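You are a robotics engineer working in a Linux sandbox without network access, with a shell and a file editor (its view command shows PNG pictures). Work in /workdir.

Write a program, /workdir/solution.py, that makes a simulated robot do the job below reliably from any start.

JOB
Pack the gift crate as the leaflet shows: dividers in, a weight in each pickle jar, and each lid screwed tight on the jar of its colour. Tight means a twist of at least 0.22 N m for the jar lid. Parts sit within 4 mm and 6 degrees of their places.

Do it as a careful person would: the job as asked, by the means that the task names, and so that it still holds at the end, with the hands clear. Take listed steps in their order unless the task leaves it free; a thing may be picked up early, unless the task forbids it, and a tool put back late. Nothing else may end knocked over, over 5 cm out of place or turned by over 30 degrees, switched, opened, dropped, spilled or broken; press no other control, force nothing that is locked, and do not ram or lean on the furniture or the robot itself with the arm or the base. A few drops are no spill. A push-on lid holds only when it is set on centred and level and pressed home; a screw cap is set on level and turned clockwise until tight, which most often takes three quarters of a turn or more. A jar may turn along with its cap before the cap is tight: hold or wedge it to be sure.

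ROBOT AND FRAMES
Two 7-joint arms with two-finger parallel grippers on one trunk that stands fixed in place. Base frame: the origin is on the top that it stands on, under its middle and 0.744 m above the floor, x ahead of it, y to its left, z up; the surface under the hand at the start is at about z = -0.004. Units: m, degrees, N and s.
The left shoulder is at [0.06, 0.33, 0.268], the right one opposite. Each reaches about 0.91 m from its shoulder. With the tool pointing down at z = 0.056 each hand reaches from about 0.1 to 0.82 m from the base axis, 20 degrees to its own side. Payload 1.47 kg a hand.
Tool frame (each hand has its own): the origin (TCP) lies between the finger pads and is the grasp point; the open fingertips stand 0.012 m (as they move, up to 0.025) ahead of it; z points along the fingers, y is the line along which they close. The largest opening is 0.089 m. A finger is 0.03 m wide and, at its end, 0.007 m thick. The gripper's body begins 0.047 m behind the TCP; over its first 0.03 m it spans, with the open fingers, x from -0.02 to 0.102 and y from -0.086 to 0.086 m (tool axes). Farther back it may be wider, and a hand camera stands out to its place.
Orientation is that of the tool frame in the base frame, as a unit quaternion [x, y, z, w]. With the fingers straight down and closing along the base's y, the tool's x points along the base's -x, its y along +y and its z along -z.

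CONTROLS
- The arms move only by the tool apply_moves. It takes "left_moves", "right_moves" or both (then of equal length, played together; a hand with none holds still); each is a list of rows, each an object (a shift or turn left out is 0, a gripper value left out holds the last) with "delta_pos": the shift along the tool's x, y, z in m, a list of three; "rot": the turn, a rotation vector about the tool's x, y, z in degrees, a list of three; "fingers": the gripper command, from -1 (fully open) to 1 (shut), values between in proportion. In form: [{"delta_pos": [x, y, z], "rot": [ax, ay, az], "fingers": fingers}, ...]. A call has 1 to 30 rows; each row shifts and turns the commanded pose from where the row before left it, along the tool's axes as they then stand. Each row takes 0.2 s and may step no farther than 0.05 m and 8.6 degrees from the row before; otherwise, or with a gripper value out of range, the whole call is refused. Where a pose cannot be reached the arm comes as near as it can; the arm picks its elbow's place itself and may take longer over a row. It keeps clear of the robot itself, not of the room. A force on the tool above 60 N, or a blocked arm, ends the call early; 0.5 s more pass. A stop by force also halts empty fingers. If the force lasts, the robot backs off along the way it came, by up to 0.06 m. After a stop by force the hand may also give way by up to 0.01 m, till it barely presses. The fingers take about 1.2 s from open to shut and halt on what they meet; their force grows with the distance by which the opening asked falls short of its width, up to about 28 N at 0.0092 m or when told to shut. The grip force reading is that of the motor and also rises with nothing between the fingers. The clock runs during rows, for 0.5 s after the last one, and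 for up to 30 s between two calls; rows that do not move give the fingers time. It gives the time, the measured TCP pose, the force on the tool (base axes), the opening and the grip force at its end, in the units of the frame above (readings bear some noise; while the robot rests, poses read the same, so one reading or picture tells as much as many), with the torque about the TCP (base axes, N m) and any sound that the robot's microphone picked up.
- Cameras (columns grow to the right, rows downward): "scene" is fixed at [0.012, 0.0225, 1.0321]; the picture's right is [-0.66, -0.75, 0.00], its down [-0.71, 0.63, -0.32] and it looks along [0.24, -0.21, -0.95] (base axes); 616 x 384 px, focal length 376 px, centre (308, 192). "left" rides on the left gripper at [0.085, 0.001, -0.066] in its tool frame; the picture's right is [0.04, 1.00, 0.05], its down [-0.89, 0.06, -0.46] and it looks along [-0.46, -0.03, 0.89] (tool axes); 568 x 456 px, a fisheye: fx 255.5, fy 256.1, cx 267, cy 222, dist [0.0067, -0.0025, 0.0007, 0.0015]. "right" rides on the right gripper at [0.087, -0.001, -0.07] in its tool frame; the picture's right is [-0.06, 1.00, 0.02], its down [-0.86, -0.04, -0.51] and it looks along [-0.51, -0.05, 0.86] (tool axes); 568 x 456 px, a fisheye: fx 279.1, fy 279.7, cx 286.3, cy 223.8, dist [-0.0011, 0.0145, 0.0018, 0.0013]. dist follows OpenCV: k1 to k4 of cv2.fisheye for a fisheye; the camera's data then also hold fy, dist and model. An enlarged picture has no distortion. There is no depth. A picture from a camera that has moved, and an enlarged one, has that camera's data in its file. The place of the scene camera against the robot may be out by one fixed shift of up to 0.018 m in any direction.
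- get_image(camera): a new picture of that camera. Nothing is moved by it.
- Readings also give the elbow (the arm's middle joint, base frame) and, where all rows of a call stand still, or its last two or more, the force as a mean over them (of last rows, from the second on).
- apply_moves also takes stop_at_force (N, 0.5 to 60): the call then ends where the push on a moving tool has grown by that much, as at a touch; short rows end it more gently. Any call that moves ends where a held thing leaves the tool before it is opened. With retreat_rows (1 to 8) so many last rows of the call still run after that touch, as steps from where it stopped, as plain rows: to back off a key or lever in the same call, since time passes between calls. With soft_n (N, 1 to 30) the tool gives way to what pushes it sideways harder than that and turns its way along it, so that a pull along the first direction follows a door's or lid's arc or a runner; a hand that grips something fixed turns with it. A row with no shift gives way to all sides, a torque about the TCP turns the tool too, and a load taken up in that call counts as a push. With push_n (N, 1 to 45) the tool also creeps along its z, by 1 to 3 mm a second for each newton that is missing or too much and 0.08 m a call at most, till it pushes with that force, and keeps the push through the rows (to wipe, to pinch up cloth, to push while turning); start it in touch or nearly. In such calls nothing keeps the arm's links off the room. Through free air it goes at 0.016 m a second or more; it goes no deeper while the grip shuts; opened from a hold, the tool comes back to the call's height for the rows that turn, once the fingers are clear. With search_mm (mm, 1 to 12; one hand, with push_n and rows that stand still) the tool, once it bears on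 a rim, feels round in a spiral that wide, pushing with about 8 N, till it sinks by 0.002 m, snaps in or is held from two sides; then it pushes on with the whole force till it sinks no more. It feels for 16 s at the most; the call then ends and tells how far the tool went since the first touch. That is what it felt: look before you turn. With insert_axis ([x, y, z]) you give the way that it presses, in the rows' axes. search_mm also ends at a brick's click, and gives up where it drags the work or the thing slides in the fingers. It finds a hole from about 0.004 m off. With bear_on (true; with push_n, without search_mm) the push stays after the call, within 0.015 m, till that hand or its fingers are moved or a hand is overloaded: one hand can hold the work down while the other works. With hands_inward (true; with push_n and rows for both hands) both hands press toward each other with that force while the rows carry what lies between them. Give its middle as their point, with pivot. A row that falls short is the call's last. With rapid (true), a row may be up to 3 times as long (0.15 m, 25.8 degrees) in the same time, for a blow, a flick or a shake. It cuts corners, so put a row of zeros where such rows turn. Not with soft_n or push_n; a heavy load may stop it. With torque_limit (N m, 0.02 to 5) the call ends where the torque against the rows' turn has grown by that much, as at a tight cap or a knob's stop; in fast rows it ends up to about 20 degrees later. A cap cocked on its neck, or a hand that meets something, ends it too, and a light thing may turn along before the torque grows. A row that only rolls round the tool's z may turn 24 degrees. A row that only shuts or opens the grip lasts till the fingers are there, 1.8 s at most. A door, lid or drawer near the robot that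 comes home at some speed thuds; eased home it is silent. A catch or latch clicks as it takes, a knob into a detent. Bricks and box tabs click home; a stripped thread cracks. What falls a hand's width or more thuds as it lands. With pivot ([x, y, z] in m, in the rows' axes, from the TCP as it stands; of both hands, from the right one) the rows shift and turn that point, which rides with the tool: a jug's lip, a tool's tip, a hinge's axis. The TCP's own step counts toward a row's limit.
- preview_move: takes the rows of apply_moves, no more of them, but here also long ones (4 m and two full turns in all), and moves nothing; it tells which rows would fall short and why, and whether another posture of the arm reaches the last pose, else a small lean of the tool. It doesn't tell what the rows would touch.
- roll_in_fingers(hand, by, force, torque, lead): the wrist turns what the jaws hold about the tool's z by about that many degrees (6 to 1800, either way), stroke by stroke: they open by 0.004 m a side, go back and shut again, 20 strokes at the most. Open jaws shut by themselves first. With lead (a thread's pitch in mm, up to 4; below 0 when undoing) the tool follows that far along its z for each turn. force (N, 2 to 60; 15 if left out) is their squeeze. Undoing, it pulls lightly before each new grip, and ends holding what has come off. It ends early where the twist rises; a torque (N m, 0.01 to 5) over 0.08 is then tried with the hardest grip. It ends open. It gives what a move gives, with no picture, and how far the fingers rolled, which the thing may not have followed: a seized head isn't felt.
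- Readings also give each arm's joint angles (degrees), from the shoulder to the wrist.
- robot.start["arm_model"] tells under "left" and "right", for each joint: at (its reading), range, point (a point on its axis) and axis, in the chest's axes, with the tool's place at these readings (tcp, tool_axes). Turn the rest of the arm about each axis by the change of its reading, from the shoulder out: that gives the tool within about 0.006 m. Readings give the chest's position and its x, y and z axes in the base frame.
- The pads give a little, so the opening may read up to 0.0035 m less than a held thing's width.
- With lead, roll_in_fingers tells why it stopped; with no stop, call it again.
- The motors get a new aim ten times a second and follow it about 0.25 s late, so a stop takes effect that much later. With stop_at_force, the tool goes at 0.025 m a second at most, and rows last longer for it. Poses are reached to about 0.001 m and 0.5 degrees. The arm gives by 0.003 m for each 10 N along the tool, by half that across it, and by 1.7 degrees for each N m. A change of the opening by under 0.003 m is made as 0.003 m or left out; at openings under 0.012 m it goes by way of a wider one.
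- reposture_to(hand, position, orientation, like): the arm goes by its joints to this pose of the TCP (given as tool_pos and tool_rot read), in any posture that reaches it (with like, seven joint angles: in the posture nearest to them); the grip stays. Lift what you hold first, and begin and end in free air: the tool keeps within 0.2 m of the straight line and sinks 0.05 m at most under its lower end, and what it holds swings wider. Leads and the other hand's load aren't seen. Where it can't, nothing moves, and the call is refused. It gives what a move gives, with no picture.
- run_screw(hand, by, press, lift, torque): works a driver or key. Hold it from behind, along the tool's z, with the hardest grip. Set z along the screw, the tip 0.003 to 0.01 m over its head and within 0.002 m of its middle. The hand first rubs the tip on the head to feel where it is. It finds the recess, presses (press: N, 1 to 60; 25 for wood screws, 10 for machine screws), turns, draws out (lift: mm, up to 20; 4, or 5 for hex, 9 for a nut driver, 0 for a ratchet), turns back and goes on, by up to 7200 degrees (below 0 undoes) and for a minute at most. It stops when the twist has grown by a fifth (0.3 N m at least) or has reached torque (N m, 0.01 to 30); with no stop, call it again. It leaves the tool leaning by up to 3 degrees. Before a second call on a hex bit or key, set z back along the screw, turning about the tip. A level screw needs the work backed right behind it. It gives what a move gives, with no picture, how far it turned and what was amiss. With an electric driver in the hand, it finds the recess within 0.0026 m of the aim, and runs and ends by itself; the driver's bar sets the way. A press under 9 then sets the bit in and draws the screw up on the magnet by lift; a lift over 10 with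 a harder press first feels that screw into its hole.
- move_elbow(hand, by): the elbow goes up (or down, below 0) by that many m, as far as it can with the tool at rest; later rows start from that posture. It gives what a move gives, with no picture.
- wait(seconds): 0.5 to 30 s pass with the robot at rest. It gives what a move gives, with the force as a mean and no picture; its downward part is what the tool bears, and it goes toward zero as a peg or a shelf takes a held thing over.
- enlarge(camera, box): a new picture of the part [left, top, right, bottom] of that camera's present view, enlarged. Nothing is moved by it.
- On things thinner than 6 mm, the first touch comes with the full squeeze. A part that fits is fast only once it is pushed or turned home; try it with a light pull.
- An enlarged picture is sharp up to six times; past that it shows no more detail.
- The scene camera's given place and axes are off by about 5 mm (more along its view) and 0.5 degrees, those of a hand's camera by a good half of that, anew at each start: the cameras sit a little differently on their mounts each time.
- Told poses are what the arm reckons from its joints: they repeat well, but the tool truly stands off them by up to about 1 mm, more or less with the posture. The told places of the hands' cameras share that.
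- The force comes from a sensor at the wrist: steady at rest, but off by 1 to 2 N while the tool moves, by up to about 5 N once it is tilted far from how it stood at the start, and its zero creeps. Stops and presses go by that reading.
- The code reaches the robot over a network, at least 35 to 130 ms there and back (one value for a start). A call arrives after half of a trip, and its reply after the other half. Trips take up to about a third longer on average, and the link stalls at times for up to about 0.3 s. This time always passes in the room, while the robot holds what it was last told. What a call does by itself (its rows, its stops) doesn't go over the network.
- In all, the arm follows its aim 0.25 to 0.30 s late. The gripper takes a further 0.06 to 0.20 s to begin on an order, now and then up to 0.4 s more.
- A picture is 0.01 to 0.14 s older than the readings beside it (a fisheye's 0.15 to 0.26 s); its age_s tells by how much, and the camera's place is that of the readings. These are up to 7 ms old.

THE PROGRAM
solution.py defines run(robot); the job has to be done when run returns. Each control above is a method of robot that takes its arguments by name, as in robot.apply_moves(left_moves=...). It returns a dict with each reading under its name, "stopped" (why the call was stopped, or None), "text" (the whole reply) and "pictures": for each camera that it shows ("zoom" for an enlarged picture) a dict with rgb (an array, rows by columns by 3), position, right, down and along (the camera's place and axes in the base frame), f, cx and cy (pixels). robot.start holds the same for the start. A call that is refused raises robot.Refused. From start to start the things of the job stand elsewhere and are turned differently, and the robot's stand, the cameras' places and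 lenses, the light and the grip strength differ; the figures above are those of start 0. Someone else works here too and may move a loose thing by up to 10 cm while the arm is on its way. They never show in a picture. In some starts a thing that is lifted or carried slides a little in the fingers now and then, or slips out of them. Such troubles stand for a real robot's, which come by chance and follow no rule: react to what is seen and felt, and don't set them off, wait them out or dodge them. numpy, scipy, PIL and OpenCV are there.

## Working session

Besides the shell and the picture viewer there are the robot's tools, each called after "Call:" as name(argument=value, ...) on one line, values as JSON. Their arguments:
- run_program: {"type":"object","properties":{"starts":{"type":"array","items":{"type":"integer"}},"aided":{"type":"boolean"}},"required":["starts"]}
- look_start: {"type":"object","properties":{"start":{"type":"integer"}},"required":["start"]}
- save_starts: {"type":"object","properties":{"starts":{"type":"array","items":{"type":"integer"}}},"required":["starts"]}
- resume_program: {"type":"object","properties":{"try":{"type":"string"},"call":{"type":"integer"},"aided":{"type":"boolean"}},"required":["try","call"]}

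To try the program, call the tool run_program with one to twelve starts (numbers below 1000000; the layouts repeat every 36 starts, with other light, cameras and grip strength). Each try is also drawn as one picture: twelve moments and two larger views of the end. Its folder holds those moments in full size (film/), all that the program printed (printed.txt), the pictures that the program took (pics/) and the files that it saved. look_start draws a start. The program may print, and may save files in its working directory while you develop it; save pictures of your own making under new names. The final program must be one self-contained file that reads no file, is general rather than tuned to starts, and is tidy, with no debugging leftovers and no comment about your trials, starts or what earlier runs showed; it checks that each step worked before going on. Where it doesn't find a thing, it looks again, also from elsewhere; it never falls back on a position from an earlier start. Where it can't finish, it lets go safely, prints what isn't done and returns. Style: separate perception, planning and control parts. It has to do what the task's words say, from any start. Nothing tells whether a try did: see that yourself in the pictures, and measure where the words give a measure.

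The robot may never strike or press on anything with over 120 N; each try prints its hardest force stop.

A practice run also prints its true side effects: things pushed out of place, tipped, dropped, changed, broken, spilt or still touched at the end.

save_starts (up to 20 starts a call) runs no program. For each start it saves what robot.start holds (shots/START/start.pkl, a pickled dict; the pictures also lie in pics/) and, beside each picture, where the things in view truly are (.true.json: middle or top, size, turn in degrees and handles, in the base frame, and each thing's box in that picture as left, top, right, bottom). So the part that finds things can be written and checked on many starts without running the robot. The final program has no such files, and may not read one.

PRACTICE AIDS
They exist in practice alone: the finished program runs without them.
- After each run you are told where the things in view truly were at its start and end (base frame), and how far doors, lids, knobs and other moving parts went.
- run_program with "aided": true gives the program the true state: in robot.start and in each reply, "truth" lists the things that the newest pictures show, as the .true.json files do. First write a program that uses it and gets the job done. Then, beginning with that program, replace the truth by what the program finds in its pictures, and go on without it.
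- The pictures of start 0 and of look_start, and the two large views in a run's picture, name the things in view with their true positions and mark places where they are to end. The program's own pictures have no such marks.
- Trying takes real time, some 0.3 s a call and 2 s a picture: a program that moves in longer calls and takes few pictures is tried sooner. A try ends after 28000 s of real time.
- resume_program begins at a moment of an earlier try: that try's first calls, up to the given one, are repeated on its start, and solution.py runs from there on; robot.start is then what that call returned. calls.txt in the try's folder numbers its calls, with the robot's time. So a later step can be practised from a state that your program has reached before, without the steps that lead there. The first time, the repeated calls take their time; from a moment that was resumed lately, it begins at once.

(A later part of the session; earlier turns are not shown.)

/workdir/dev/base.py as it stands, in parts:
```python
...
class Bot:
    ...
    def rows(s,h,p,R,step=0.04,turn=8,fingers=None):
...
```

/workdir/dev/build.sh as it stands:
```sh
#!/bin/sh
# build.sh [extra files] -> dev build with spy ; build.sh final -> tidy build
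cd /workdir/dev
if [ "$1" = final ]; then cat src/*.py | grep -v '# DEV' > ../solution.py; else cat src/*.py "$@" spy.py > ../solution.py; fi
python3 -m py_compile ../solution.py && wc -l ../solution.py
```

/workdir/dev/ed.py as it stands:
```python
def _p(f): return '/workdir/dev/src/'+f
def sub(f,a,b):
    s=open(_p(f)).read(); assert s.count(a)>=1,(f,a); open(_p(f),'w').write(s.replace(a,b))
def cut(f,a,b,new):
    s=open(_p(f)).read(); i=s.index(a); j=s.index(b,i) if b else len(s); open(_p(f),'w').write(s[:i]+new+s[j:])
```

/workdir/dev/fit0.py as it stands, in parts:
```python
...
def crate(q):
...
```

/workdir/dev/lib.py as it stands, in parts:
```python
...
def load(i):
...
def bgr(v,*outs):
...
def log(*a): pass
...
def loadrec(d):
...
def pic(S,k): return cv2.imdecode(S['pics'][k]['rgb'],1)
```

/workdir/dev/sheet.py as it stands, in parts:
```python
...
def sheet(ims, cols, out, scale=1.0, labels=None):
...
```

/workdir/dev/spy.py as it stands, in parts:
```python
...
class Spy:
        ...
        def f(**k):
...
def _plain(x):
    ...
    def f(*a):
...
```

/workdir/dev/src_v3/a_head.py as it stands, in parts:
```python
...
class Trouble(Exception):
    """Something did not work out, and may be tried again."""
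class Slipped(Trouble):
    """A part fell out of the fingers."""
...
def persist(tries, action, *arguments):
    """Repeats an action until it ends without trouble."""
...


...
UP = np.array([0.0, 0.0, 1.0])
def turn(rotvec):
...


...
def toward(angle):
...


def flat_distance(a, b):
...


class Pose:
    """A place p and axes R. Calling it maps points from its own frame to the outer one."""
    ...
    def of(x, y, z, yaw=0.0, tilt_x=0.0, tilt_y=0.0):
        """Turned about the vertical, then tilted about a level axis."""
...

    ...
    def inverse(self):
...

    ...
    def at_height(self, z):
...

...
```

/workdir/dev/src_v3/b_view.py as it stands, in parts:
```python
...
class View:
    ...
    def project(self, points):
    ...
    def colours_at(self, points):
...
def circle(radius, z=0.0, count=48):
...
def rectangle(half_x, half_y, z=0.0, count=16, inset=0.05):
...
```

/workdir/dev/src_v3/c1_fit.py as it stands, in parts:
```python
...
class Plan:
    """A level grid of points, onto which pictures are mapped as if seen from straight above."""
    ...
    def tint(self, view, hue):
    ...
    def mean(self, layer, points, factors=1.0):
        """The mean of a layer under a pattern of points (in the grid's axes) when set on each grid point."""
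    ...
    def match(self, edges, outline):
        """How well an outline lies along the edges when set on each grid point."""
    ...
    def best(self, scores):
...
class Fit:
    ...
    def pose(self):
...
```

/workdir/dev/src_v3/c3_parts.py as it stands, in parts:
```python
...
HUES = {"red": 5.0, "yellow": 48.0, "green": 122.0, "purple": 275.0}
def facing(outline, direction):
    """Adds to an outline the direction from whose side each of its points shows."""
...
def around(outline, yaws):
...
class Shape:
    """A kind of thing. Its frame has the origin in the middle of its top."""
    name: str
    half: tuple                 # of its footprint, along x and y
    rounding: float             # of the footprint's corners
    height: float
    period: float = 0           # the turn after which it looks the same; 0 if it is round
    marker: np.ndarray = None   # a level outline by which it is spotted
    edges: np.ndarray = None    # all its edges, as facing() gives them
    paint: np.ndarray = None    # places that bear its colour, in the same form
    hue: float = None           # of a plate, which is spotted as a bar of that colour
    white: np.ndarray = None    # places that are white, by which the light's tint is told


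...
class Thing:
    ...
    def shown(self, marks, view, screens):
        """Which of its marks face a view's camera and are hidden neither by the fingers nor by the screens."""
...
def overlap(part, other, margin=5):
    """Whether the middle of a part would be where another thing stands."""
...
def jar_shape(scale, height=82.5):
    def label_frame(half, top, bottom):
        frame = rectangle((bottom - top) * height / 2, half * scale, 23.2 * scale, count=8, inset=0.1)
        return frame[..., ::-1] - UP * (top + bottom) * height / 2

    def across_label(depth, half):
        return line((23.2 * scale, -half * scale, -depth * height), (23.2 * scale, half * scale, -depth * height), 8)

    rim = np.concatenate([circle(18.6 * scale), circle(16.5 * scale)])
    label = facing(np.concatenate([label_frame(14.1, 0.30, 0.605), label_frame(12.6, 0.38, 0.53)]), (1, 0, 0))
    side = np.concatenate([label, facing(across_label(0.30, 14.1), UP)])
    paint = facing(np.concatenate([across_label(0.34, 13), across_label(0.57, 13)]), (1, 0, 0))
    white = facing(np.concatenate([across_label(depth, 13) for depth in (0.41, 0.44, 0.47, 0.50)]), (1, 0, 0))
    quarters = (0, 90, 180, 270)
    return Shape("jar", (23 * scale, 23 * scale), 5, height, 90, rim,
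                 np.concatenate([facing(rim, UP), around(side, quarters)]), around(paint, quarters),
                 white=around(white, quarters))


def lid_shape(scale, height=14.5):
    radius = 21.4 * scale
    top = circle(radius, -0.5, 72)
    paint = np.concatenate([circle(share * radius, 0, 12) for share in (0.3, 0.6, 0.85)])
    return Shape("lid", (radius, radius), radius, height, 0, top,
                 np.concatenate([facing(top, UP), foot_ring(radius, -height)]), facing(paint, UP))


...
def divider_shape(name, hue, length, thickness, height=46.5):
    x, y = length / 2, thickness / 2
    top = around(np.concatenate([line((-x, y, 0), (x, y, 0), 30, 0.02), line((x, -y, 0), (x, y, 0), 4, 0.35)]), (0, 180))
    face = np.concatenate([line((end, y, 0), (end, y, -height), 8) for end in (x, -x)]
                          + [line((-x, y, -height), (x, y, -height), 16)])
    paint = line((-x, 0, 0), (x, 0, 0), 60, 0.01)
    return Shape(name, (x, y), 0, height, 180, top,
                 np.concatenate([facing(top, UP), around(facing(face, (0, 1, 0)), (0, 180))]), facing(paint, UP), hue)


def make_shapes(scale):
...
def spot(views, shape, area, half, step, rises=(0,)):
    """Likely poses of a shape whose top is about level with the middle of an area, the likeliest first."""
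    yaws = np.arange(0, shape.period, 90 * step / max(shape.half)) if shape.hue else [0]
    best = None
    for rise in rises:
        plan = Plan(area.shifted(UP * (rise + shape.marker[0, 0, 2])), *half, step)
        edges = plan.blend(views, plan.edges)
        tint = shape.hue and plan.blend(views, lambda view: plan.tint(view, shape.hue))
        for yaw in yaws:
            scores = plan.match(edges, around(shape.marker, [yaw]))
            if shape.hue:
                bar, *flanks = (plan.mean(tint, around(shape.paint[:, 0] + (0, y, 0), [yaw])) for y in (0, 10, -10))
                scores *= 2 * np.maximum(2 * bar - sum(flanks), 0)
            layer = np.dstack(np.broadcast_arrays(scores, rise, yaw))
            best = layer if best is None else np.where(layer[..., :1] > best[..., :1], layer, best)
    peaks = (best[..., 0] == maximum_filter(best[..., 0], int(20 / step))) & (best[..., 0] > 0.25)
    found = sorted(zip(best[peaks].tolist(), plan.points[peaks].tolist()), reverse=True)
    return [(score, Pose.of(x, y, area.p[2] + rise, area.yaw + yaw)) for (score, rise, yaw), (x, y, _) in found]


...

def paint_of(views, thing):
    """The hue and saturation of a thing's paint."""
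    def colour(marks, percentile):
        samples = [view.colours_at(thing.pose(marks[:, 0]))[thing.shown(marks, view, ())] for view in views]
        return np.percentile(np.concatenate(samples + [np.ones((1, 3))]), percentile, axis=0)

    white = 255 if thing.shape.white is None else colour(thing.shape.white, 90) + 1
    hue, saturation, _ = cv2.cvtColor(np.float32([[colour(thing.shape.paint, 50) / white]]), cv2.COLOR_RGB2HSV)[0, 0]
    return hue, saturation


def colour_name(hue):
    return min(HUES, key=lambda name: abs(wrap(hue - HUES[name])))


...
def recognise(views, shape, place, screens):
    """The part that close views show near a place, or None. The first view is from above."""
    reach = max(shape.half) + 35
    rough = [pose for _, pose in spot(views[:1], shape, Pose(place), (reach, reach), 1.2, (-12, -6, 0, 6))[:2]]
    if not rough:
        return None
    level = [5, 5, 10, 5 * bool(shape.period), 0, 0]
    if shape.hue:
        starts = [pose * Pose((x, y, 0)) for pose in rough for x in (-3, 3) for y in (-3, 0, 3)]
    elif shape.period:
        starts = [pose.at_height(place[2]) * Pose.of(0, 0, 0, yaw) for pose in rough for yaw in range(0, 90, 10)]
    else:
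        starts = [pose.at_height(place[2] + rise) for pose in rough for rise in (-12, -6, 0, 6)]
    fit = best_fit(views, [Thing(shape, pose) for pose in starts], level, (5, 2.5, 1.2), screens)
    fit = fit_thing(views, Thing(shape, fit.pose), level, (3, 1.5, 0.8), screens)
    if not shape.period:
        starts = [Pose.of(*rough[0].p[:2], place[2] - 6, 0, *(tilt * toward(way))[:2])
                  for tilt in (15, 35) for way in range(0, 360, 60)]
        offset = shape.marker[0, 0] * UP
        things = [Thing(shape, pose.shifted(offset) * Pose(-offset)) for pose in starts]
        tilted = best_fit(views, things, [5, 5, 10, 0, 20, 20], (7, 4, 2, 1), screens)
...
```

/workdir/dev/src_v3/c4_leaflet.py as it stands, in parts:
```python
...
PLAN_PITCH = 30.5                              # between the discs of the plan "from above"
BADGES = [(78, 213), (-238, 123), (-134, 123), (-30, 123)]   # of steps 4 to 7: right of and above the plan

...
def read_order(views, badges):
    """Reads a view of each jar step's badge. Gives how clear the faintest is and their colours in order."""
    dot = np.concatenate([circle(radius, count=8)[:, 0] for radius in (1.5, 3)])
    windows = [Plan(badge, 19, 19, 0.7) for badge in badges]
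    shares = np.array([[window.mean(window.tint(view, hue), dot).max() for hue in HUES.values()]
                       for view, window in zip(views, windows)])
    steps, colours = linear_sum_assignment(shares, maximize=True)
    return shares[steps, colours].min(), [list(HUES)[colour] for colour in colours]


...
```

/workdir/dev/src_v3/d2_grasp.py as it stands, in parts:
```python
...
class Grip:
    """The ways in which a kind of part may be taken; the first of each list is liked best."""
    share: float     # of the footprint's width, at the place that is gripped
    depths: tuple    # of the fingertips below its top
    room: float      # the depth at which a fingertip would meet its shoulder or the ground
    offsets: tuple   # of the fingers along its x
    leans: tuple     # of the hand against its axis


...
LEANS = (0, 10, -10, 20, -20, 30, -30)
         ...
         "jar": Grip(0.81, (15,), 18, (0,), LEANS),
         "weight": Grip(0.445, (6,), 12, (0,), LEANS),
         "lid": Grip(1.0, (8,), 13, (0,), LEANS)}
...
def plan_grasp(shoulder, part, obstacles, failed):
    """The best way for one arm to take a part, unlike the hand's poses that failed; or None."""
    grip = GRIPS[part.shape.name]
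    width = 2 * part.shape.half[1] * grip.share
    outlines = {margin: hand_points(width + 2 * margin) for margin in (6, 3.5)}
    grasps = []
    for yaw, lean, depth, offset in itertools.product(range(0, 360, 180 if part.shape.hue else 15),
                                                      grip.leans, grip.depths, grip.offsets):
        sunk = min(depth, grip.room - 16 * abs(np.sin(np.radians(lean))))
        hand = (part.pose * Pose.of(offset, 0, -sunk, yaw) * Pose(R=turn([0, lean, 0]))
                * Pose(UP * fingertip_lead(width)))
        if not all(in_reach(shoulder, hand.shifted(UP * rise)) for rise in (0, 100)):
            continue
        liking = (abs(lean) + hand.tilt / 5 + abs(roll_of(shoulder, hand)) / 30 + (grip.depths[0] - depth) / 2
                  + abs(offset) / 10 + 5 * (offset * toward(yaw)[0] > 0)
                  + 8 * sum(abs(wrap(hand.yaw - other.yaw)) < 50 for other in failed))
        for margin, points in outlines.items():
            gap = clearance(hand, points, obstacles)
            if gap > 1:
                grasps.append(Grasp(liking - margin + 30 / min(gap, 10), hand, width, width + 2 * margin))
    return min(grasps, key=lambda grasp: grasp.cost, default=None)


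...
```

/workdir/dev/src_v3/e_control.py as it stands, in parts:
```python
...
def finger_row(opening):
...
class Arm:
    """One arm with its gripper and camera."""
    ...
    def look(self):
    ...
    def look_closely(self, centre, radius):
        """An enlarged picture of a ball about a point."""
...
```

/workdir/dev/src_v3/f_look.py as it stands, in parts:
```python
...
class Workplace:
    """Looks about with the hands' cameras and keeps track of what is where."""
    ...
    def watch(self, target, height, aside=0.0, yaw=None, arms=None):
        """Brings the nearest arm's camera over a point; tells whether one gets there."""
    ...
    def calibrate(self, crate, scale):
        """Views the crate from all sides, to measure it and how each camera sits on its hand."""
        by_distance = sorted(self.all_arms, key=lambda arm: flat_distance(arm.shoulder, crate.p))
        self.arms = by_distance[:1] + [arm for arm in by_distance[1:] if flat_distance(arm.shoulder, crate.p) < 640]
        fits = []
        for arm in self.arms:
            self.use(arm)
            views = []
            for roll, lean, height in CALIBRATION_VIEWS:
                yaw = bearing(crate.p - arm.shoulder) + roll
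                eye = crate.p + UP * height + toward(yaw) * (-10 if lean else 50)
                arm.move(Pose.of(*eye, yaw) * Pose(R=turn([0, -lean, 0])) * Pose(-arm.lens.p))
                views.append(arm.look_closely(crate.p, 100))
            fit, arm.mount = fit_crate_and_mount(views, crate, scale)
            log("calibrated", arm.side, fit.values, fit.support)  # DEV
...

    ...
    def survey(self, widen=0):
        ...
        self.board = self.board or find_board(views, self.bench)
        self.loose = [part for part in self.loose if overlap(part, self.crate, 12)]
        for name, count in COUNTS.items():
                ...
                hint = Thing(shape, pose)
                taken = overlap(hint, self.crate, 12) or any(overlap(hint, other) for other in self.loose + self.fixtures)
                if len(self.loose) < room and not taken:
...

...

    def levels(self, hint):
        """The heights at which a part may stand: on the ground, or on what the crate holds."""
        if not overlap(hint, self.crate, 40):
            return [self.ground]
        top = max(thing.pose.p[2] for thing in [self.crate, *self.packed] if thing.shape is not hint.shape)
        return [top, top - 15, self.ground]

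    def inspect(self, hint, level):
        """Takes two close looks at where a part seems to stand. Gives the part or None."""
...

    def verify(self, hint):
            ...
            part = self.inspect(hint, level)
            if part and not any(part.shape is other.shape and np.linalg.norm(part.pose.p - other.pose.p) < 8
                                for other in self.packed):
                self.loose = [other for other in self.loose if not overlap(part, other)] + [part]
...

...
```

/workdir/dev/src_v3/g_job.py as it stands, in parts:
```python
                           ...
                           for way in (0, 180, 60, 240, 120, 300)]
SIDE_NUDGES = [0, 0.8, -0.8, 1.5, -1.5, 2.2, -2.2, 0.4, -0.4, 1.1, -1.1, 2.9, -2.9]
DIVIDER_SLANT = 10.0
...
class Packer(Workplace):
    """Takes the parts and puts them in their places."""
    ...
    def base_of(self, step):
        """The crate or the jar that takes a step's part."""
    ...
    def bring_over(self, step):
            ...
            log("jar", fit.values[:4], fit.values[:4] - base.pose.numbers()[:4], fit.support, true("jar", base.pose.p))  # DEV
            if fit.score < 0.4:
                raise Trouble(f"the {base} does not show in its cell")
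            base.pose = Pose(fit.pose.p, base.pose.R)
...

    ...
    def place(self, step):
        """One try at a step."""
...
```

```bash
cd /workdir/dev; cat lib.py
```

```text
import glob,pickle,re,sys
exec(''.join(open(f).read() for f in sorted(glob.glob('/workdir/dev/src/*.py'))))
from sheet import sheet
np.set_printoptions(suppress=True,linewidth=200,precision=2)
def datasets():
    d={}
    for f in sorted(glob.glob('/workdir/runs/*/data.pkl')): d[int(re.search(r'start(\d+)',f).group(1))]=f
    return dict(sorted(d.items()))
def load(i):
    T,D=pickle.load(open(datasets()[i],'rb')); out=[]
    for tag,side,hand,p,t in D:
        p['rgb']=cv2.imdecode(p['rgb'],1)
        v=View(p,Pose(),Pose.of(*hand)); v.tag,v.side,v.t=tag,side,t; out.append(v)
    return T,out
def bgr(v,*outs):
    im=v.rgb[...,::-1].astype(np.uint8).copy()
    for o,c in zip(outs,[(0,0,255),(255,0,0),(0,255,0)]):
        for u in v.project(o[:,0]): cv2.circle(im,tuple(np.round(u).astype(int)),1,c,-1)
    return im
def loadcal(i):
    cal=pickle.load(open('/workdir/dev/cal.pkl','rb'))
    T,V=load(i)
    for v in V:
        q=cal[i,v.side]; v.camera=v.camera*Pose(q[7:10],turn(q[10:13])); v.crate=Pose.of(*q[:6]); v.scale=q[6]
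    return T,V
def log(*a): pass
def true(*a): pass
def loadrec(d):
    S=pickle.load(open(f'/workdir/runs/{d}/rec.pkl','rb')); SH=make_shapes(S.get('scale',1.1)); SH['crate']=crate_shape(S.get('scale',1.1))
    def un(x):
        if isinstance(x,list): return [un(y) for y in x]
        if isinstance(x,tuple):
            if x[0]=='View':
                p=dict(S['pics'][x[1]]); p['rgb']=cv2.imdecode(p['rgb'],1)[...,::-1].copy()
                v=View(p,Pose(),Pose(*x[3]),x[4]); v.camera=Pose(*x[2]); v.serial=x[1]; return v
            if x[0]=='Pose': return Pose(x[1],x[2])
            if x[0]=='Shape': return SH.get(x[1]) or Shape(*x[1:])
            if x[0]=='Thing': return Thing(un(x[1]),un(x[2]),x[3])
        return x
    S['un']=un; S['shapes']=SH
    return S
def pic(S,k): return cv2.imdecode(S['pics'][k]['rgb'],1)
```

```bash
cd /workdir/dev; cat sheet.py | head -20; python3 - <<'E'
from lib import *
A=loadrec('021_start131'); B=loadrec('021_start128')
ims=[pic(A,k) for k in (74,75,34,35)]+[pic(B,k) for k in (16,17,18,20)]
ims=[cv2.resize(i,(330,300)) for i in ims]
cv2.imwrite('/tmp/s.png',np.vstack([np.hstack(ims[:4]),np.hstack(ims[4:])]))
E
```

```text
import sys, cv2, numpy as np
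def sheet(ims, cols, out, scale=1.0, labels=None):
    ims=[cv2.imread(i) if isinstance(i,str) else i for i in ims]
    if scale!=1: ims=[cv2.resize(i,None,fx=scale,fy=scale,interpolation=cv2.INTER_AREA if scale<1 else cv2.INTER_CUBIC) for i in ims]
    h=max(i.shape[0] for i in ims); w=max(i.shape[1] for i in ims)
    rows=(len(ims)+cols-1)//cols
    S=np.zeros((rows*h,cols*w,3),np.uint8)
    for k,i in enumerate(ims):
        i=i.copy()
        if i.ndim==2: i=cv2.cvtColor(i,cv2.COLOR_GRAY2BGR)
        if labels: cv2.putText(i,str(labels[k]),(4,16),0,0.55,(255,0,255),2)
        S[k//cols*h:k//cols*h+i.shape[0],k%cols*w:k%cols*w+i.shape[1]]=i
    cv2.imwrite(out,S)
if __name__=='__main__':
    sheet(sys.argv[4:],int(sys.argv[2]),sys.argv[1],float(sys.argv[3]),[a.split('/')[-1][:-4] for a in sys.argv[4:]])
```

View /tmp/s.png

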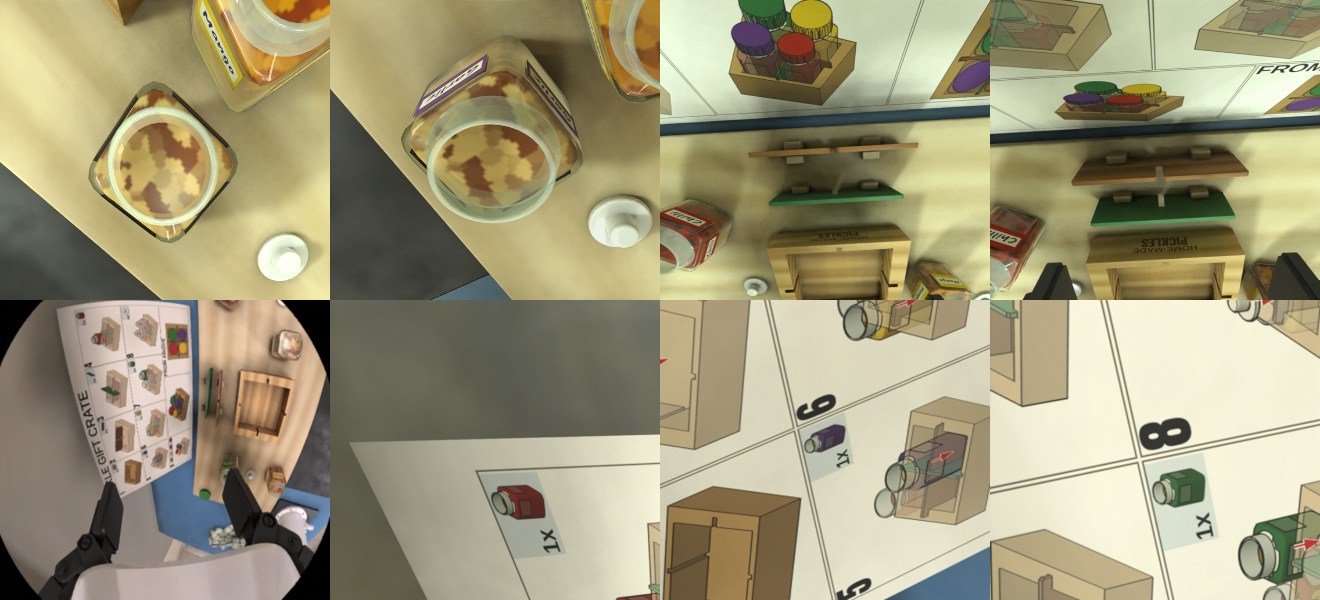

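```bash
cd /workdir/dev; export OMP_NUM_THREADS=1 OPENBLAS_NUM_THREADS=1; python3 - <<'E'
from lib import *
B=loadrec('021_start128'); ims=[]
dot = np.concatenate([circle(radius, count=8)[:, 0] for radius in (1.5, 3)])
for name,n,a,_ in B['calls']:
    if name=='read_order':
        V,bd=B['un'](a); o=[]
        for v,b,h in zip(V,bd,('red','purple','yellow','green')):
            w=Plan(b,19,19,.7); s,p=w.best(w.mean(w.tint(v,HUES[h]),dot)); o.append('%.2f %s'%(s,b.inverse()(p)[:2].round()))
        print(n,o); ims.append(cv2.resize(bgr(V[2],bd[2](rectangle(19,19))),(250,230))); ims.append(cv2.resize(bgr(V[1],bd[1](rectangle(19,19))),(250,230)))
cv2.imwrite('/tmp/s.png',np.vstack([np.hstack(ims[::2]),np.hstack(ims[1::2])]))
E
```

```text
71 ['0.57 [-13.  -1.]', '0.06 [-17.  -7.]', '0.62 [-16.  -7.]', '0.32 [-12.  -6.]']
83 ['0.58 [-10.   2.]', '0.06 [-17.  -5.]', '0.62 [-15.  -5.]', '0.32 [-11.  -3.]']
98 ['0.58 [-12.   7.]', '0.00 [16. 11.]', '0.54 [-17.  -1.]', '0.33 [-13.  -1.]']
171 ['0.57 [-13.  -2.]', '0.12 [-19. -10.]', '0.62 [-15.  -8.]', '0.33 [-13.  -6.]']
```

View /tmp/s.png

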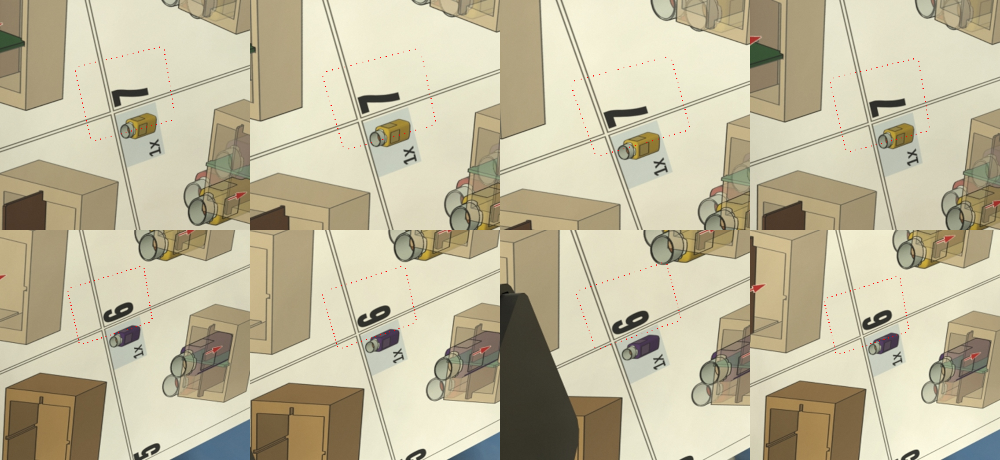

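```bash
cd /workdir/dev; export OMP_NUM_THREADS=1 OPENBLAS_NUM_THREADS=1; cat >> lib.py <<'E'
def runs(*pats): return [f.split('/')[3] for p in pats for f in sorted(glob.glob(f'/workdir/runs/{p}*/rec.pkl'))]
E
python3 - <<'E'
from lib import *
dot = np.concatenate([circle(radius, count=8)[:, 0] for radius in (1.5, 3)]); R=[]
for r in runs('014','019','021'):
    B=loadrec(r)
    for name,n,a,_ in B['calls']:
        if name=='read_order':
            V,bd=B['un'](a); o=[]; _,order=read_order(V,bd)
            for v,b,h in zip(V,bd,order):
                w=Plan(b,27,22,.7); s,p=w.best(w.mean(w.tint(v,HUES[h]),dot)); o+=list(b.inverse()(p)[:2])
            R.append(o); 
            if np.abs(o).max()>11: print(r,np.round(o).astype(int))
            break
print(np.median(R,0),len(R))
E
```

```text
014_start0 [15  1 -4 -2  0  1  4 -1]
014_start1 [-11  -2 -20 -11 -15  -9 -11  -3]
014_start10 [-11  -2 -16  -8 -13  -6 -10  -5]
014_start11 [-11  -2 -16  -6 -13  -5  -9  -5]
014_start21 [-10   0 -18  -4 -14  -4 -11  -4]
014_start25 [18  0 -1 -3  1 -3  5 -4]
014_start4 [ -8   0 -15  -1 -13  -2  -9  -3]
014_start5 [18  6 -8  0 -3 -1  3 -1]
014_start6 [13 -1  1 -1  3 -4  5 -3]
014_start7 [-10   1 -18  -2 -15  -1 -10  -1]
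014_start8 [17  1 -1 -1  1 -1  5 -2]
014_start9 [19 -1  1 -1  4 -3  6 -4]
019_start1 [-14  -3 -22  -9 -16  -8 -11  -6]
019_start11 [-11  -1 -17  -6 -14  -6 -10  -6]
019_start12 [17 -2 -1 -3  1 -3  5 -4]
019_start13 [ -9  -1 -17  -3 -13  -4 -10  -4]
019_start16 [-10  -2 -18  -5 -13  -4 -11  -5]
019_start19 [13  1 -7 -7 -2 -6  2 -4]
019_start22 [-10  -1 -18  -4 -13  -4 -10  -4]
019_start27 [-10   1 -19  -3 -15  -2 -10  -1]
019_start31 [-10  -2 -18  -6 -14  -6 -11  -2]
019_start35 [ -8  -1 -18  -3 -13  -4 -10  -3]
021_start108 [15  0 -3 -6  1 -6  4 -5]
021_start110 [13 -1 -4 -1 -1 -4  2 -3]
021_start122 [18 -1 -1 -1  2 -2  6 -3]
021_start123 [15 -1 -4 -6  1 -6  4 -5]
021_start125 [18  0 -1 -3  3 -3  7 -3]
021_start128 [-13  -1 -21  -8 -17  -7 -12  -6]
021_start129 [-10  -1 -20  -4 -16  -5 -12  -4]
021_start131 [17  0 -3 -1  1 -1  5 -1]
021_start132 [22  4  1 -3  4 -3  8 -3]
021_start136 [-13  -6 -14 -10 -11  -9 -10  -8]
021_start138 [19  1 -5  1 -1 -1  4 -2]
021_start140 [11 -6  4 -8  4 -8  4 -8]
[  1.75  -0.7  -10.85  -3.15  -7.    -3.85  -3.5   -3.5 ] 34
```

```bash
cd /workdir/dev; export OMP_NUM_THREADS=1 OPENBLAS_NUM_THREADS=1; python3 - <<'E'
from ed import *
sub('c4_leaflet.py','[(78, 213), (-238, 123), (-134, 123), (-30, 123)]','[(82, 212), (-247, 118), (-140, 119), (-32, 119)]')
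sub('c4_leaflet.py','Plan(badge, 19, 19, 0.7)','Plan(badge, 25, 16, 0.7)')
sub('f_look.py','''            views = []
            for roll, lean''','''            arm.mount, views = Pose(), []
            for roll, lean''')
E
cat > /tmp/t.py <<'E'
from lib import *
dot = np.concatenate([circle(radius, count=8)[:, 0] for radius in (1.5, 3)]); R=[]; H=[]
def per_face(views,thing):
    tot=np.zeros(3)+1e-6
    for view in views:
        for paint,white in zip(np.split(thing.shape.paint,4),np.split(thing.shape.white,4)):
            if thing.shown(paint,view,()).mean()>0.7:
                w=np.percentile(view.colours_at(thing.pose(white[:,0])),80,axis=0)+1
                tot+=np.median(view.colours_at(thing.pose(paint[:,0])),0)/w*w.mean()
    return cv2.cvtColor(np.float32([[tot]]),cv2.COLOR_RGB2HSV)[0,0,:2]
for r in runs('019','021'):
    B=loadrec(r); L={}
    for l in open(f'/workdir/runs/{r}/log.txt'):
        m=re.match(r'(\d+) .* recognise jar \[(.*?)\] \[(.*?)\]',l)
        if m and sum(map(float,m.group(3).split()))>1.2: L[int(m.group(1))]=[float(x) for x in m.group(2).split()]
    for name,n,a,_ in B['calls']:
        if name=='read_order':
            V,bd=B['un'](a); W=[Plan(b,25,16,.7) for b in bd]
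            sh=np.array([[w.mean(w.tint(v,h),dot).max() for h in HUES.values()] for v,w in zip(V,W)])
            t=sorted(sh[range(4),p].sum() for p in map(list,itertools.permutations(range(4)))); R.append((read_order(V,bd)[0],t[-1]-t[-2]))
        if name=='recognise' and n in L:
            V=B['un'](a[0]); t=Thing(B['shapes']['jar'],Pose.of(*L[n][:6])); H.append([*paint_of(V,t),*per_face(V,t)])
print(np.min(R,0)); H=np.array(H)
for c in(0,2):
    h=(H[:,c]+20)%360-20
    for a,b in((-20,27),(27,80),(80,200),(200,340)):
        s=(h>a)&(h<=b); print(s.sum(),np.percentile(h[s],[0,5,50,95,100]),np.percentile(H[s,c+1],[0,5,50]))
E
PYTHONPATH=. python3 /tmp/t.py
```

```text
Traceback (most recent call last):
  File "/tmp/t.py", line 1, in <module>
    from lib import *
  File "/workdir/dev/lib.py", line 2, in <module>
    exec(''.join(open(f).read() for f in sorted(glob.glob('/workdir/dev/src/*.py'))))
    ~~~~^^^^^^^^^^^^^^^^^^^^^^^^^^^^^^^^^^^^^^^^^^^^^^^^^^^^^^^^^^^^^^^^^^^^^^^^^^^^^
  File "<string>", line 10, in <module>
ModuleNotFoundError: No module named 'cv2'
```

```bash
cd /workdir/dev; python3 - <<'E'
from lib import *
A=loadrec('021_start140'); n=len(A['pics'])
ims=[cv2.resize(pic(A,k),(450,400)) for k in (n-2,n-1)]
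cv2.imwrite('/tmp/s.png',np.hstack(ims))
E
./lg 021_start140 'recognise|shut|held|grasp' 130 183 240 | head; ./lg 021_start122 'found|held|caught|p[0-9]+ in |slid|steady|crate \[' 130 110 185;  ./lg 021_start131 'jar \[|crate \[' 130 680 690
```

```text
183 p49 recognise long divider [463.9 83.5 80.0 78.8 0.00 0.00 1.02] [0.61 0.55] 38.21 0.48
189 p51 recognise long divider [460.0 80.9 68.8 78.7 0.00 0.00 1.00] [0.88 0.54] 27.58 0.51
189 p51 grasp 7.31 [0.00 0.00 4.53 180.0 0.00 0.00] 12.00
199 p53 shut -0.11 -0.23 -4.53
201 p54 held [0.51 0.12 -5.12 -180.0 -0.16 0.15] 0.68 [460.3 80.6 73.3 -101.3 -0.02 -0.16] None
203 p54   > l 7  [460.1 80.9 153.4] F [-0.10 0.20 0.20] M [-0.03 0.00 0.00] w 0.00 row 5: the held thing left the tool 
209 p56 recognise long divider [435.6 90.9 78.0 80.1 0.00 0.00 1.00] [0.61 0.39] 33.74 0.48
215 p58 recognise long divider [435.4 99.2 67.2 79.9 0.00 0.00 1.01] [0.77 0.41] 36.08 0.40
221 p60 recognise long divider [428.4 91.7 40.1 79.8 0.00 0.00 1.01] [0.64 0.64] 33.81 0.58
227 p62 recognise long divider [432.6 100.8 88.0 79.9 0.00 0.00 1.01] [0.50 0.48] 32.23 0.43
127 p36 found long divider [479.2 43.2 51.4 96.9 0.00 0.00] None
140 p39 held [0.77 0.40 -4.92 -180.1 -0.25 0.26] 1.00 [479.4 43.4 55.9 -83.1 0.02 -0.32] None
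148 p41 crate [330.6 24.5 50.1 6.86] [1.00 1.00] None
150 p42 steady long divider [0.00 0.00 0.00] [330.9 23.8 186.2 -83.1 0.18 -0.31] None
153 p42 caught long divider [0.00 0.00 0.00 0.00 0.00 0.00] [1.19 -0.97 8.18 0.23 -0.17 0.17]
156 p42 caught long divider [0.00 0.80 0.00 0.00 0.00 0.00] [1.74 1.01 8.49 -0.27 -0.00 -0.41]
159 p42 caught long divider [0.00 -0.80 0.00 0.00 0.00 0.00] [1.11 -1.46 8.09 0.31 -0.16 0.18]
162 p42 caught long divider [0.00 1.50 0.00 0.00 0.00 0.00] [0.99 0.90 8.42 -0.20 0.09 -0.32]
165 p42 caught long divider [0.00 -1.50 0.00 0.00 0.00 0.00] [1.30 -1.38 7.96 0.29 -0.00 0.17]
168 p42 caught long divider [0.00 2.20 0.00 0.00 0.00 0.00] [1.04 1.70 8.21 -0.28 0.17 -0.26]
171 p42 caught long divider [0.00 -2.20 0.00 0.00 0.00 0.00] [1.50 -2.80 7.72 0.36 0.17 0.16]
174 p42 caught long divider [0.00 0.40 0.00 0.00 0.00 0.00] [1.16 0.23 7.78 -0.18 -0.20 0.18]
177 p42 in long divider [0.00 -0.40 0.00 0.00 0.00 0.00] [-0.39 -0.41 0.34 0.29 0.13 -0.33]
180 p42 in long divider [0.00 0.00 0.00 0.00 0.00 0.00] [0.55 -0.28 0.16 0.00 -0.10 -0.24]
687 p171 crate [372.5 13.3 47.5 -7.32] [0.98 0.98] None
687 p171 jar [340.1 -11.1 91.7 -5.19] [0.22 0.05 0.26 2.12] [0.35 0.43] None
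```

View /tmp/s.png

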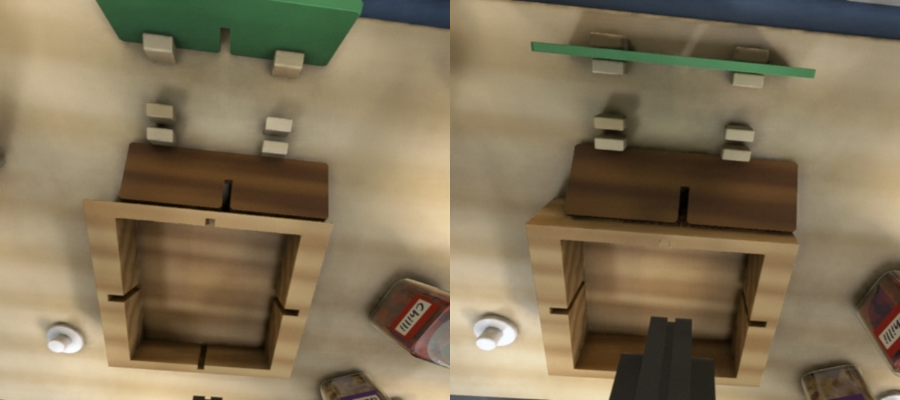

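```bash
cd /workdir/dev; export OMP_NUM_THREADS=1 OPENBLAS_NUM_THREADS=1; python3 - < /tmp/t.py
```

```text
[0.14 0.43]
35 [-16.65  -4.24   3.54  10.47  11.73] [0.24 0.52 0.6 ]
45 [29.14 44.88 48.34 51.54 69.15] [0.16 0.56 0.7 ]
32 [ 80.38  86.72 117.53 134.22 136.75] [0.23 0.25 0.4 ]
36 [259.44 261.43 265.27 288.96 322.74] [0.21 0.27 0.42]
35 [-4.69 -2.78  3.07 11.16 26.63] [0.21 0.49 0.62]
45 [44.6  45.59 48.66 51.53 72.11] [0.16 0.54 0.7 ]
31 [ 92.86  96.79 120.16 134.95 136.09] [0.21 0.3  0.41]
37 [260.64 261.52 264.54 288.39 296.32] [0.21 0.26 0.41]
```

```bash
cd /workdir/dev; export OMP_NUM_THREADS=1 OPENBLAS_NUM_THREADS=1; python3 - <<'E'
from lib import *
D=[]
for r in runs('019','021'):
    B=pickle.load(open(f'/workdir/runs/{r}/rec.pkl','rb')); L={}
    for l in open(f'/workdir/runs/{r}/log.txt'):
        m=re.match(r'(\d+) .* recognise jar \[(.*?)\] \[(.*?)\] (\S+) (\S+)',l)
        if m and sum(map(float,m.group(3).split()))>1.2 and float(m.group(5))<0.27: D.append((r,int(m.group(1)),[float(x) for x in m.group(2).split()],m.group(3),m.group(4),m.group(5)))
ims=[]
for r,n,v,s,h,sat in D:
    B=loadrec(r); a=[c for c in B['calls'] if c[0]=='recognise' and c[1]==n][0][2]; V=B['un'](a[0]); t=Thing(B['shapes']['jar'],Pose.of(*v[:6]))
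    print(r,n,v[6],s,h,sat)
    im=bgr(V[1],t.pose(t.shape.paint[t.shown(t.shape.paint,V[1],())][:,:2])); c=V[1].project(t.pose((0,0,-25))).astype(int); k=im.shape[0]//3
    ims.append(cv2.resize(im[max(c[1]-k,0):c[1]+k,max(c[0]-k,0):c[0]+k],(260,260)))
sheet(ims[:10],5,'/tmp/s.png')
E
```

```text
019_start35 224 0.98 0.90 0.58 32.71 0.20
021_start108 309 1.0 0.78 0.76 81.22 0.22
021_start108 372 1.0 0.82 0.84 82.92 0.26
021_start108 529 1.01 0.73 0.72 95.59 0.19
021_start128 490 0.98 0.85 0.89 109.89 0.22
021_start131 318 0.99 0.70 0.88 330.94 0.26
021_start131 374 1.01 0.83 0.88 320.39 0.24
```

View /tmp/s.png

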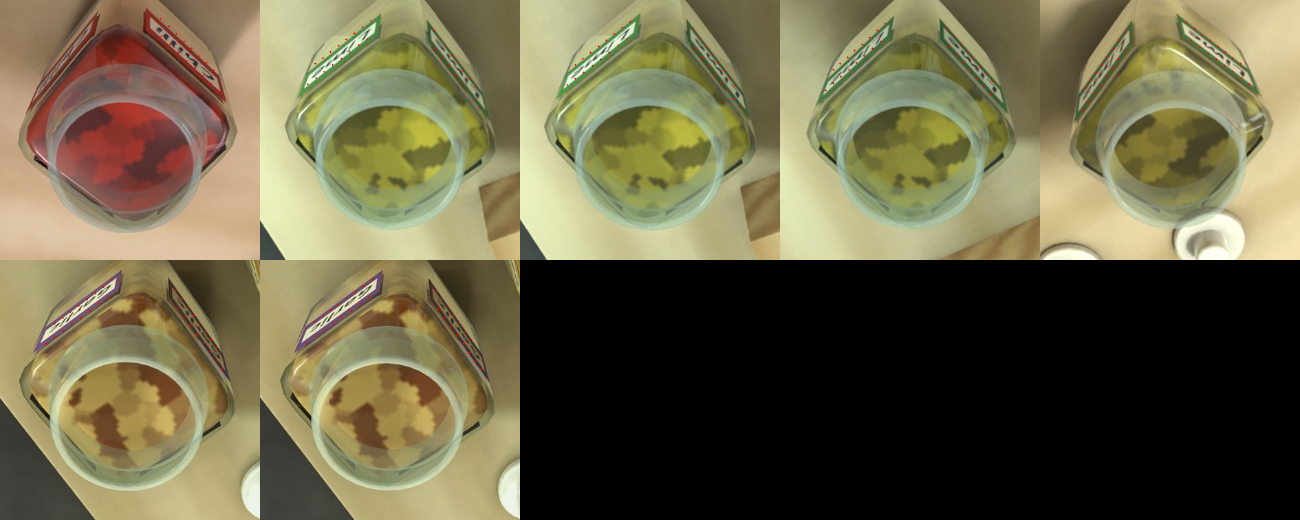

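```bash
cd /workdir/dev; export OMP_NUM_THREADS=1 OPENBLAS_NUM_THREADS=1; python3 - <<'E'
from ed import *
f='c3_parts.py'
sub(f,'''    paint: np.ndarray = None    # places that bear its colour, in the same form
''','''    paint: list = None          # patches that bear its colour, in the same form
''')
sub(f,'''    white: np.ndarray = None    # places that are white, by which the light's tint is told
''','')
cut(f,'    paint = facing(np.concatenate([across_label(0.34','def lid_shape','''    paint = facing(np.concatenate([across_label(depth, 14) for depth in np.linspace(0.32, 0.58, 12)]), (1, 0, 0))
    quarters = (0, 90, 180, 270)
    return Shape("jar", (23 * scale, 23 * scale), 5, height, 90, rim,
                 np.concatenate([facing(rim, UP), around(side, quarters)]), [around(paint, [yaw]) for yaw in quarters])


''')
sub(f,'facing(paint, UP))','[facing(paint, UP)])')
sub(f,'facing(paint, UP), hue)','[facing(paint, UP)], hue)')
sub(f,'shape.paint[:, 0] + (0, y, 0)','shape.paint[0][:, 0] + (0, y, 0)')
cut(f,'def paint_of(','def colour_name','''def label_paint(colours):
    """The colour of a label's frame, judged against the label's white."""
    white = np.percentile(colours, 90, axis=0) + 1
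    chroma = np.ptp(colours / white, axis=1)
    return np.median(colours[chroma >= np.percentile(chroma, 70)], 0) / white * white.mean()


def paint_of(views, thing):
    """The hue and saturation of a thing's paint."""
    total = np.ones(3)
    for view, patch in itertools.product(views, thing.shape.paint):
        colours = view.colours_at(thing.pose(patch[:, 0]))[thing.shown(patch, view, ())]
        if len(colours) > len(patch) / 3:
            total += label_paint(colours) if thing.shape.name == "jar" else np.median(colours, 0)
    return cv2.cvtColor(np.float32([[total]]), cv2.COLOR_RGB2HSV)[0, 0, :2]


''')
E
cat > /tmp/t.py <<'E'
from lib import *
H=[]
for r in runs('014','019','021'):
    B=loadrec(r); L={}
    for l in open(f'/workdir/runs/{r}/log.txt'):
        m=re.match(r'(\d+) .* recognise jar \[(.*?)\] \[(.*?)\]',l)
        if m and sum(map(float,m.group(3).split()))>1.2: L[int(m.group(1))]=[float(x) for x in m.group(2).split()]
    for name,n,a,_ in B['calls']:
        if name=='recognise' and n in L:
            V=B['un'](a[0]); t=Thing(jar_shape(a[1][2][0]/23),Pose.of(*L[n][:6])); H.append([*paint_of(V,t)])
            if H[-1][1]<0.27: print(r,n,L[n],H[-1])
H=np.array(H)
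h=(H[:,0]+20)%360-20
for a,b in((-20,27),(27,80),(80,200),(200,340)):
    s=(h>a)&(h<=b); print(s.sum(),np.percentile(h[s],[0,5,50,95,100]),np.percentile(H[s,1],[0,5,50]))
E
python3 - < /tmp/t.py
```

```text
021_start131 318 [256.3, -108.2, 84.0, -1.17, 0.0, 0.0, 0.99] [np.float32(292.16336), np.float32(0.249178)]
50 [-7.83 -2.79  3.06  9.43 10.39] [0.53 0.54 0.62]
60 [45.36 46.53 49.02 52.5  52.6 ] [0.51 0.54 0.68]
49 [ 99.36 103.58 119.95 134.58 135.57] [0.28 0.31 0.38]
54 [260.76 262.14 266.03 274.81 292.16] [0.25 0.31 0.42]
```

```bash
cd /workdir/dev; export OMP_NUM_THREADS=1 OPENBLAS_NUM_THREADS=1; python3 - <<'E'
from ed import *
f='c3_parts.py'
sub(f,'level = [5, 5, 10, 5 * bool(shape.period), 0, 0]','level = [5, 5, 1 if shape.hue else 10, 5 * bool(shape.period), 0, 0]')
sub(f,'starts = [pose * Pose((x, y, 0)) for pose in rough for x in (-3, 3) for y in (-3, 0, 3)]','starts = [pose.at_height(place[2]) * Pose((x, y, 0)) for pose in rough for x in (-3, 3) for y in (-3, 0, 3)]')
sub(f,'''    rough = [pose for _, pose in spot(views[:1], shape, Pose(place), (reach, reach), 1.2, (-12, -6, 0, 6))[:2]]''',
'''    rises = (0,) if shape.hue else (-12, -6, 0, 6)
    rough = [pose for _, pose in spot(views[:1], shape, Pose(place), (reach, reach), 1.2, rises)[:2]]''')
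sub(f,'for pose in rough for rise in (-12, -6, 0, 6)]','for pose in rough for rise in rises]')
f='f_look.py'
cut(f,'    def levels(','    def inspect(','''    def levels(self, hint):
        """The heights at which a part may stand: on the ground or, if it fell there, on what the crate holds."""
        if hint.pose.p[2] - hint.shape.height < self.ground + 30 or not overlap(hint, self.crate, 40):
            return [self.ground]
        top = max(thing.pose.p[2] for thing in [self.crate, *self.packed] if thing.shape is not hint.shape)
        return [self.ground, top, top - 15]

''')
sub(f,'''part.shape is other.shape and np.linalg.norm(part.pose.p - other.pose.p) < 8
                                for other in self.packed):''','''part.shape is other.shape and overlap(part, other, -5) for other in self.packed):''')
sub(f,'overlap(hint, self.crate, 12) or any(overlap(hint, other) for other in self.loose + self.fixtures)','''(overlap(hint, self.crate, 12 if shape.hue else 5)
                         or any(overlap(hint, other) for other in self.loose + self.fixtures))''')
sub(f,'if overlap(part, self.crate, 12)]','if overlap(part, self.crate)]')
f='d2_grasp.py'
sub(f,'''    offsets: tuple   # of the fingers along its x''','''    offsets: tuple   # of the fingers from its middle, along their width''')
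sub(f,'Grip(0.445, (6,), 12, (0,), LEANS)','Grip(0.445, (6,), 12, (0, 9, -9), LEANS)')
sub(f,'''            hand = (part.pose''' [4:]+''' * Pose.of(offset, 0, -sunk, yaw) * Pose(R=turn([0, lean, 0]))''','''        hand = (part.pose * Pose.of(0, 0, -sunk, yaw) * Pose((offset, 0, 0), turn([0, lean, 0]))''')
sub(f,'abs(offset) / 10 + 5 * (offset * toward(yaw)[0] > 0)','abs(offset) / (10 if part.shape.hue else 1) + 5 * (offset > 0)')
f='g_job.py'
sub(f,'[0, 0.8, -0.8, 1.5, -1.5, 2.2, -2.2, 0.4, -0.4, 1.1, -1.1, 2.9, -2.9]','[0, 0.5, -0.5, 0, 1, -1, 0.3, -0.3, 1.5, -1.5, 0.8, -0.8, 2.1, -2.1, 2.8, -2.8]')
sub(f,'if fit.score < 0.4:\n                raise Trouble(f"the {base}','if fit.score < 0.3:\n                raise Trouble(f"the {base}')
E
python3 - <<'E'
from lib import *
import lib
out=[]
lib.log=lambda *a: out.append(a) if a[0]=='recognise' else None
R=[]
for r in runs('014','019','021'):
    if r in('021_start136','021_start140'): continue
    B=loadrec(r)
    for name,n,a,_ in B['calls']:
        if name=='recognise' and 'divider' in a[1][1]:
            V=B['un'](a[0]); sh=make_shapes(a[1][2][1]/1.8)[a[1][1]]; out.clear(); t=recognise(V,sh,a[2],lambda v:[])
            if not t: print(r,n,a[1][1],out and out[0][3]); continue
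            R.append([t.pose.p[2]-a[2][2],*out[0][3],*out[0][4:6],sh.hue])
R=np.array(R)
for h in(22,122): print(np.percentile(R[R[:,-1]==h],[0,10,50,100],axis=0))
E
```

```text
021_start110 175 short divider [0.4  0.33]
021_start110 181 short divider [0.69 0.35]
021_start138 171 short divider [0.45 0.4 ]
021_start138 177 short divider [0.49 0.41]
[[-2.53  0.82  0.75 21.    0.39 22.  ]
 [-0.4   0.88  0.77 23.33  0.45 22.  ]
 [ 0.05  0.93  0.82 26.32  0.52 22.  ]
 [ 1.53  0.95  0.98 36.5   0.6  22.  ]]
[[ -1.97   0.85   0.78 102.52   0.32 122.  ]
 [ -0.98   0.87   0.84 109.98   0.34 122.  ]
 [ -0.12   0.94   0.89 122.68   0.4  122.  ]
 [  0.98   1.     0.99 141.38   0.47 122.  ]]
```

```bash
cd /workdir/dev; cat > drop.py <<'E'


# ---- dev: emulated slips
import random
_D = {'k': None, 'seen': set(), 'p': {'long divider': 1, 'short divider': 1, 'jar': 1, 'weight': 1, 'lid': 1}}
_play = Arm.play
def _dropplay(s, rows, **o):
    if s.held and _D['k'] is not None and 'delta_pos' in rows[0]:
        _D['k'] -= 1
        if _D['k'] < 0:
            _D['k'] = None; i = random.randrange(len(rows)); rows = [dict(r) for r in rows[:i + 3]]
            rows[i].update(finger_row(s.opening + 10))
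            s.robot.apply_moves(**{f"{s.side}_moves": rows})
            s.reply = s.robot.apply_moves(**{f"{s.side}_moves": [finger_row(0)] * 3})
            part, s.held, s.aim = s.load, None, s.pose
            raise Slipped(part)
    return _play(s, rows, **o)
Arm.play = _dropplay
_take = Packer.take
def _droptake(s, step):
    _D['k'] = None
    if step not in _D['seen'] and random.random() < _D['p'][step.name]: _D['k'] = _D['k0'] = random.choices([1, 2, 3, 4], [40, 44, 8, 8])[0]
    _D['seen'].add(step); _take(s, step)
Packer.take = _droptake
_recover = Packer.recover
def _droprecover(s, part):
    before = {(t['name'], tuple(np.round(t['centre'], 2))) for t in _S['all']}
    s.watch(part.pose.at_height(s.ground).p, 330, 20); s.arm.look()
    c = [t for t in _S['truth'] if t['name'].endswith(part.shape.name)]
    known = [q for q in s.loose + s.packed if q.shape is part.shape]
    c = [t for t in c if not any(flat_distance(np.array(t['centre']) * 1e3, q.pose.p) < 6 and abs(t['foot_top_z'][1] * 1e3 - q.pose.p[2]) < 14 for q in known)]
    if c:
        t = min(c, key=lambda t: flat_distance(np.array(t['centre']) * 1e3, part.pose.p)); p = np.array(t['centre']) * 1e3
        log('FELL', part.shape.name, '| phase', _D['k0'], 'moved %.0f z %.0f tilt %s at' % (flat_distance(p, part.pose.p), p[2] - s.ground, t['tilt']), s.crate.pose.inverse()(p)[:2].round())
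        if t['tilt'] > 8 or p[2] - s.ground > 50:
            V = []
            for aside, yaw in ((0, 0), (85, 0), (85, 110), (85, -110)):
                if s.watch(p, 190, aside, s.bench.yaw + yaw): V.append(s.arm.look_closely(p, 1.1 * max(part.shape.half) + 35))
            _S['calls'].append(('fell', _S['n'], _plain([V, part, s.crate]), t))
    else: log('FELL', part.shape.name, '| out of view')
    _recover(s, part)
Packer.recover = _droprecover
def _dropwork(s):
    _S['all'] = []
    while s.todo:
        step = s.todo[0]; s.failed = {arm: [] for arm in s.all_arms}
        try:
            if step.jar and s.base_of(step) is s.crate: s.todo.pop(0); continue
            persist(5, s.place, step); log('DONE', step)
        except (Trouble, Stuck) as e:
            log('SKIP', step, e); s.todo.pop(0)
Packer.work = _dropwork
_find = Workplace.survey
def _quick(s, widen=0):
    if widen == 0: _find(s, widen)
Workplace.survey = _quick
E
./build.sh drop.py
```

```text
1702 ../solution.py
```

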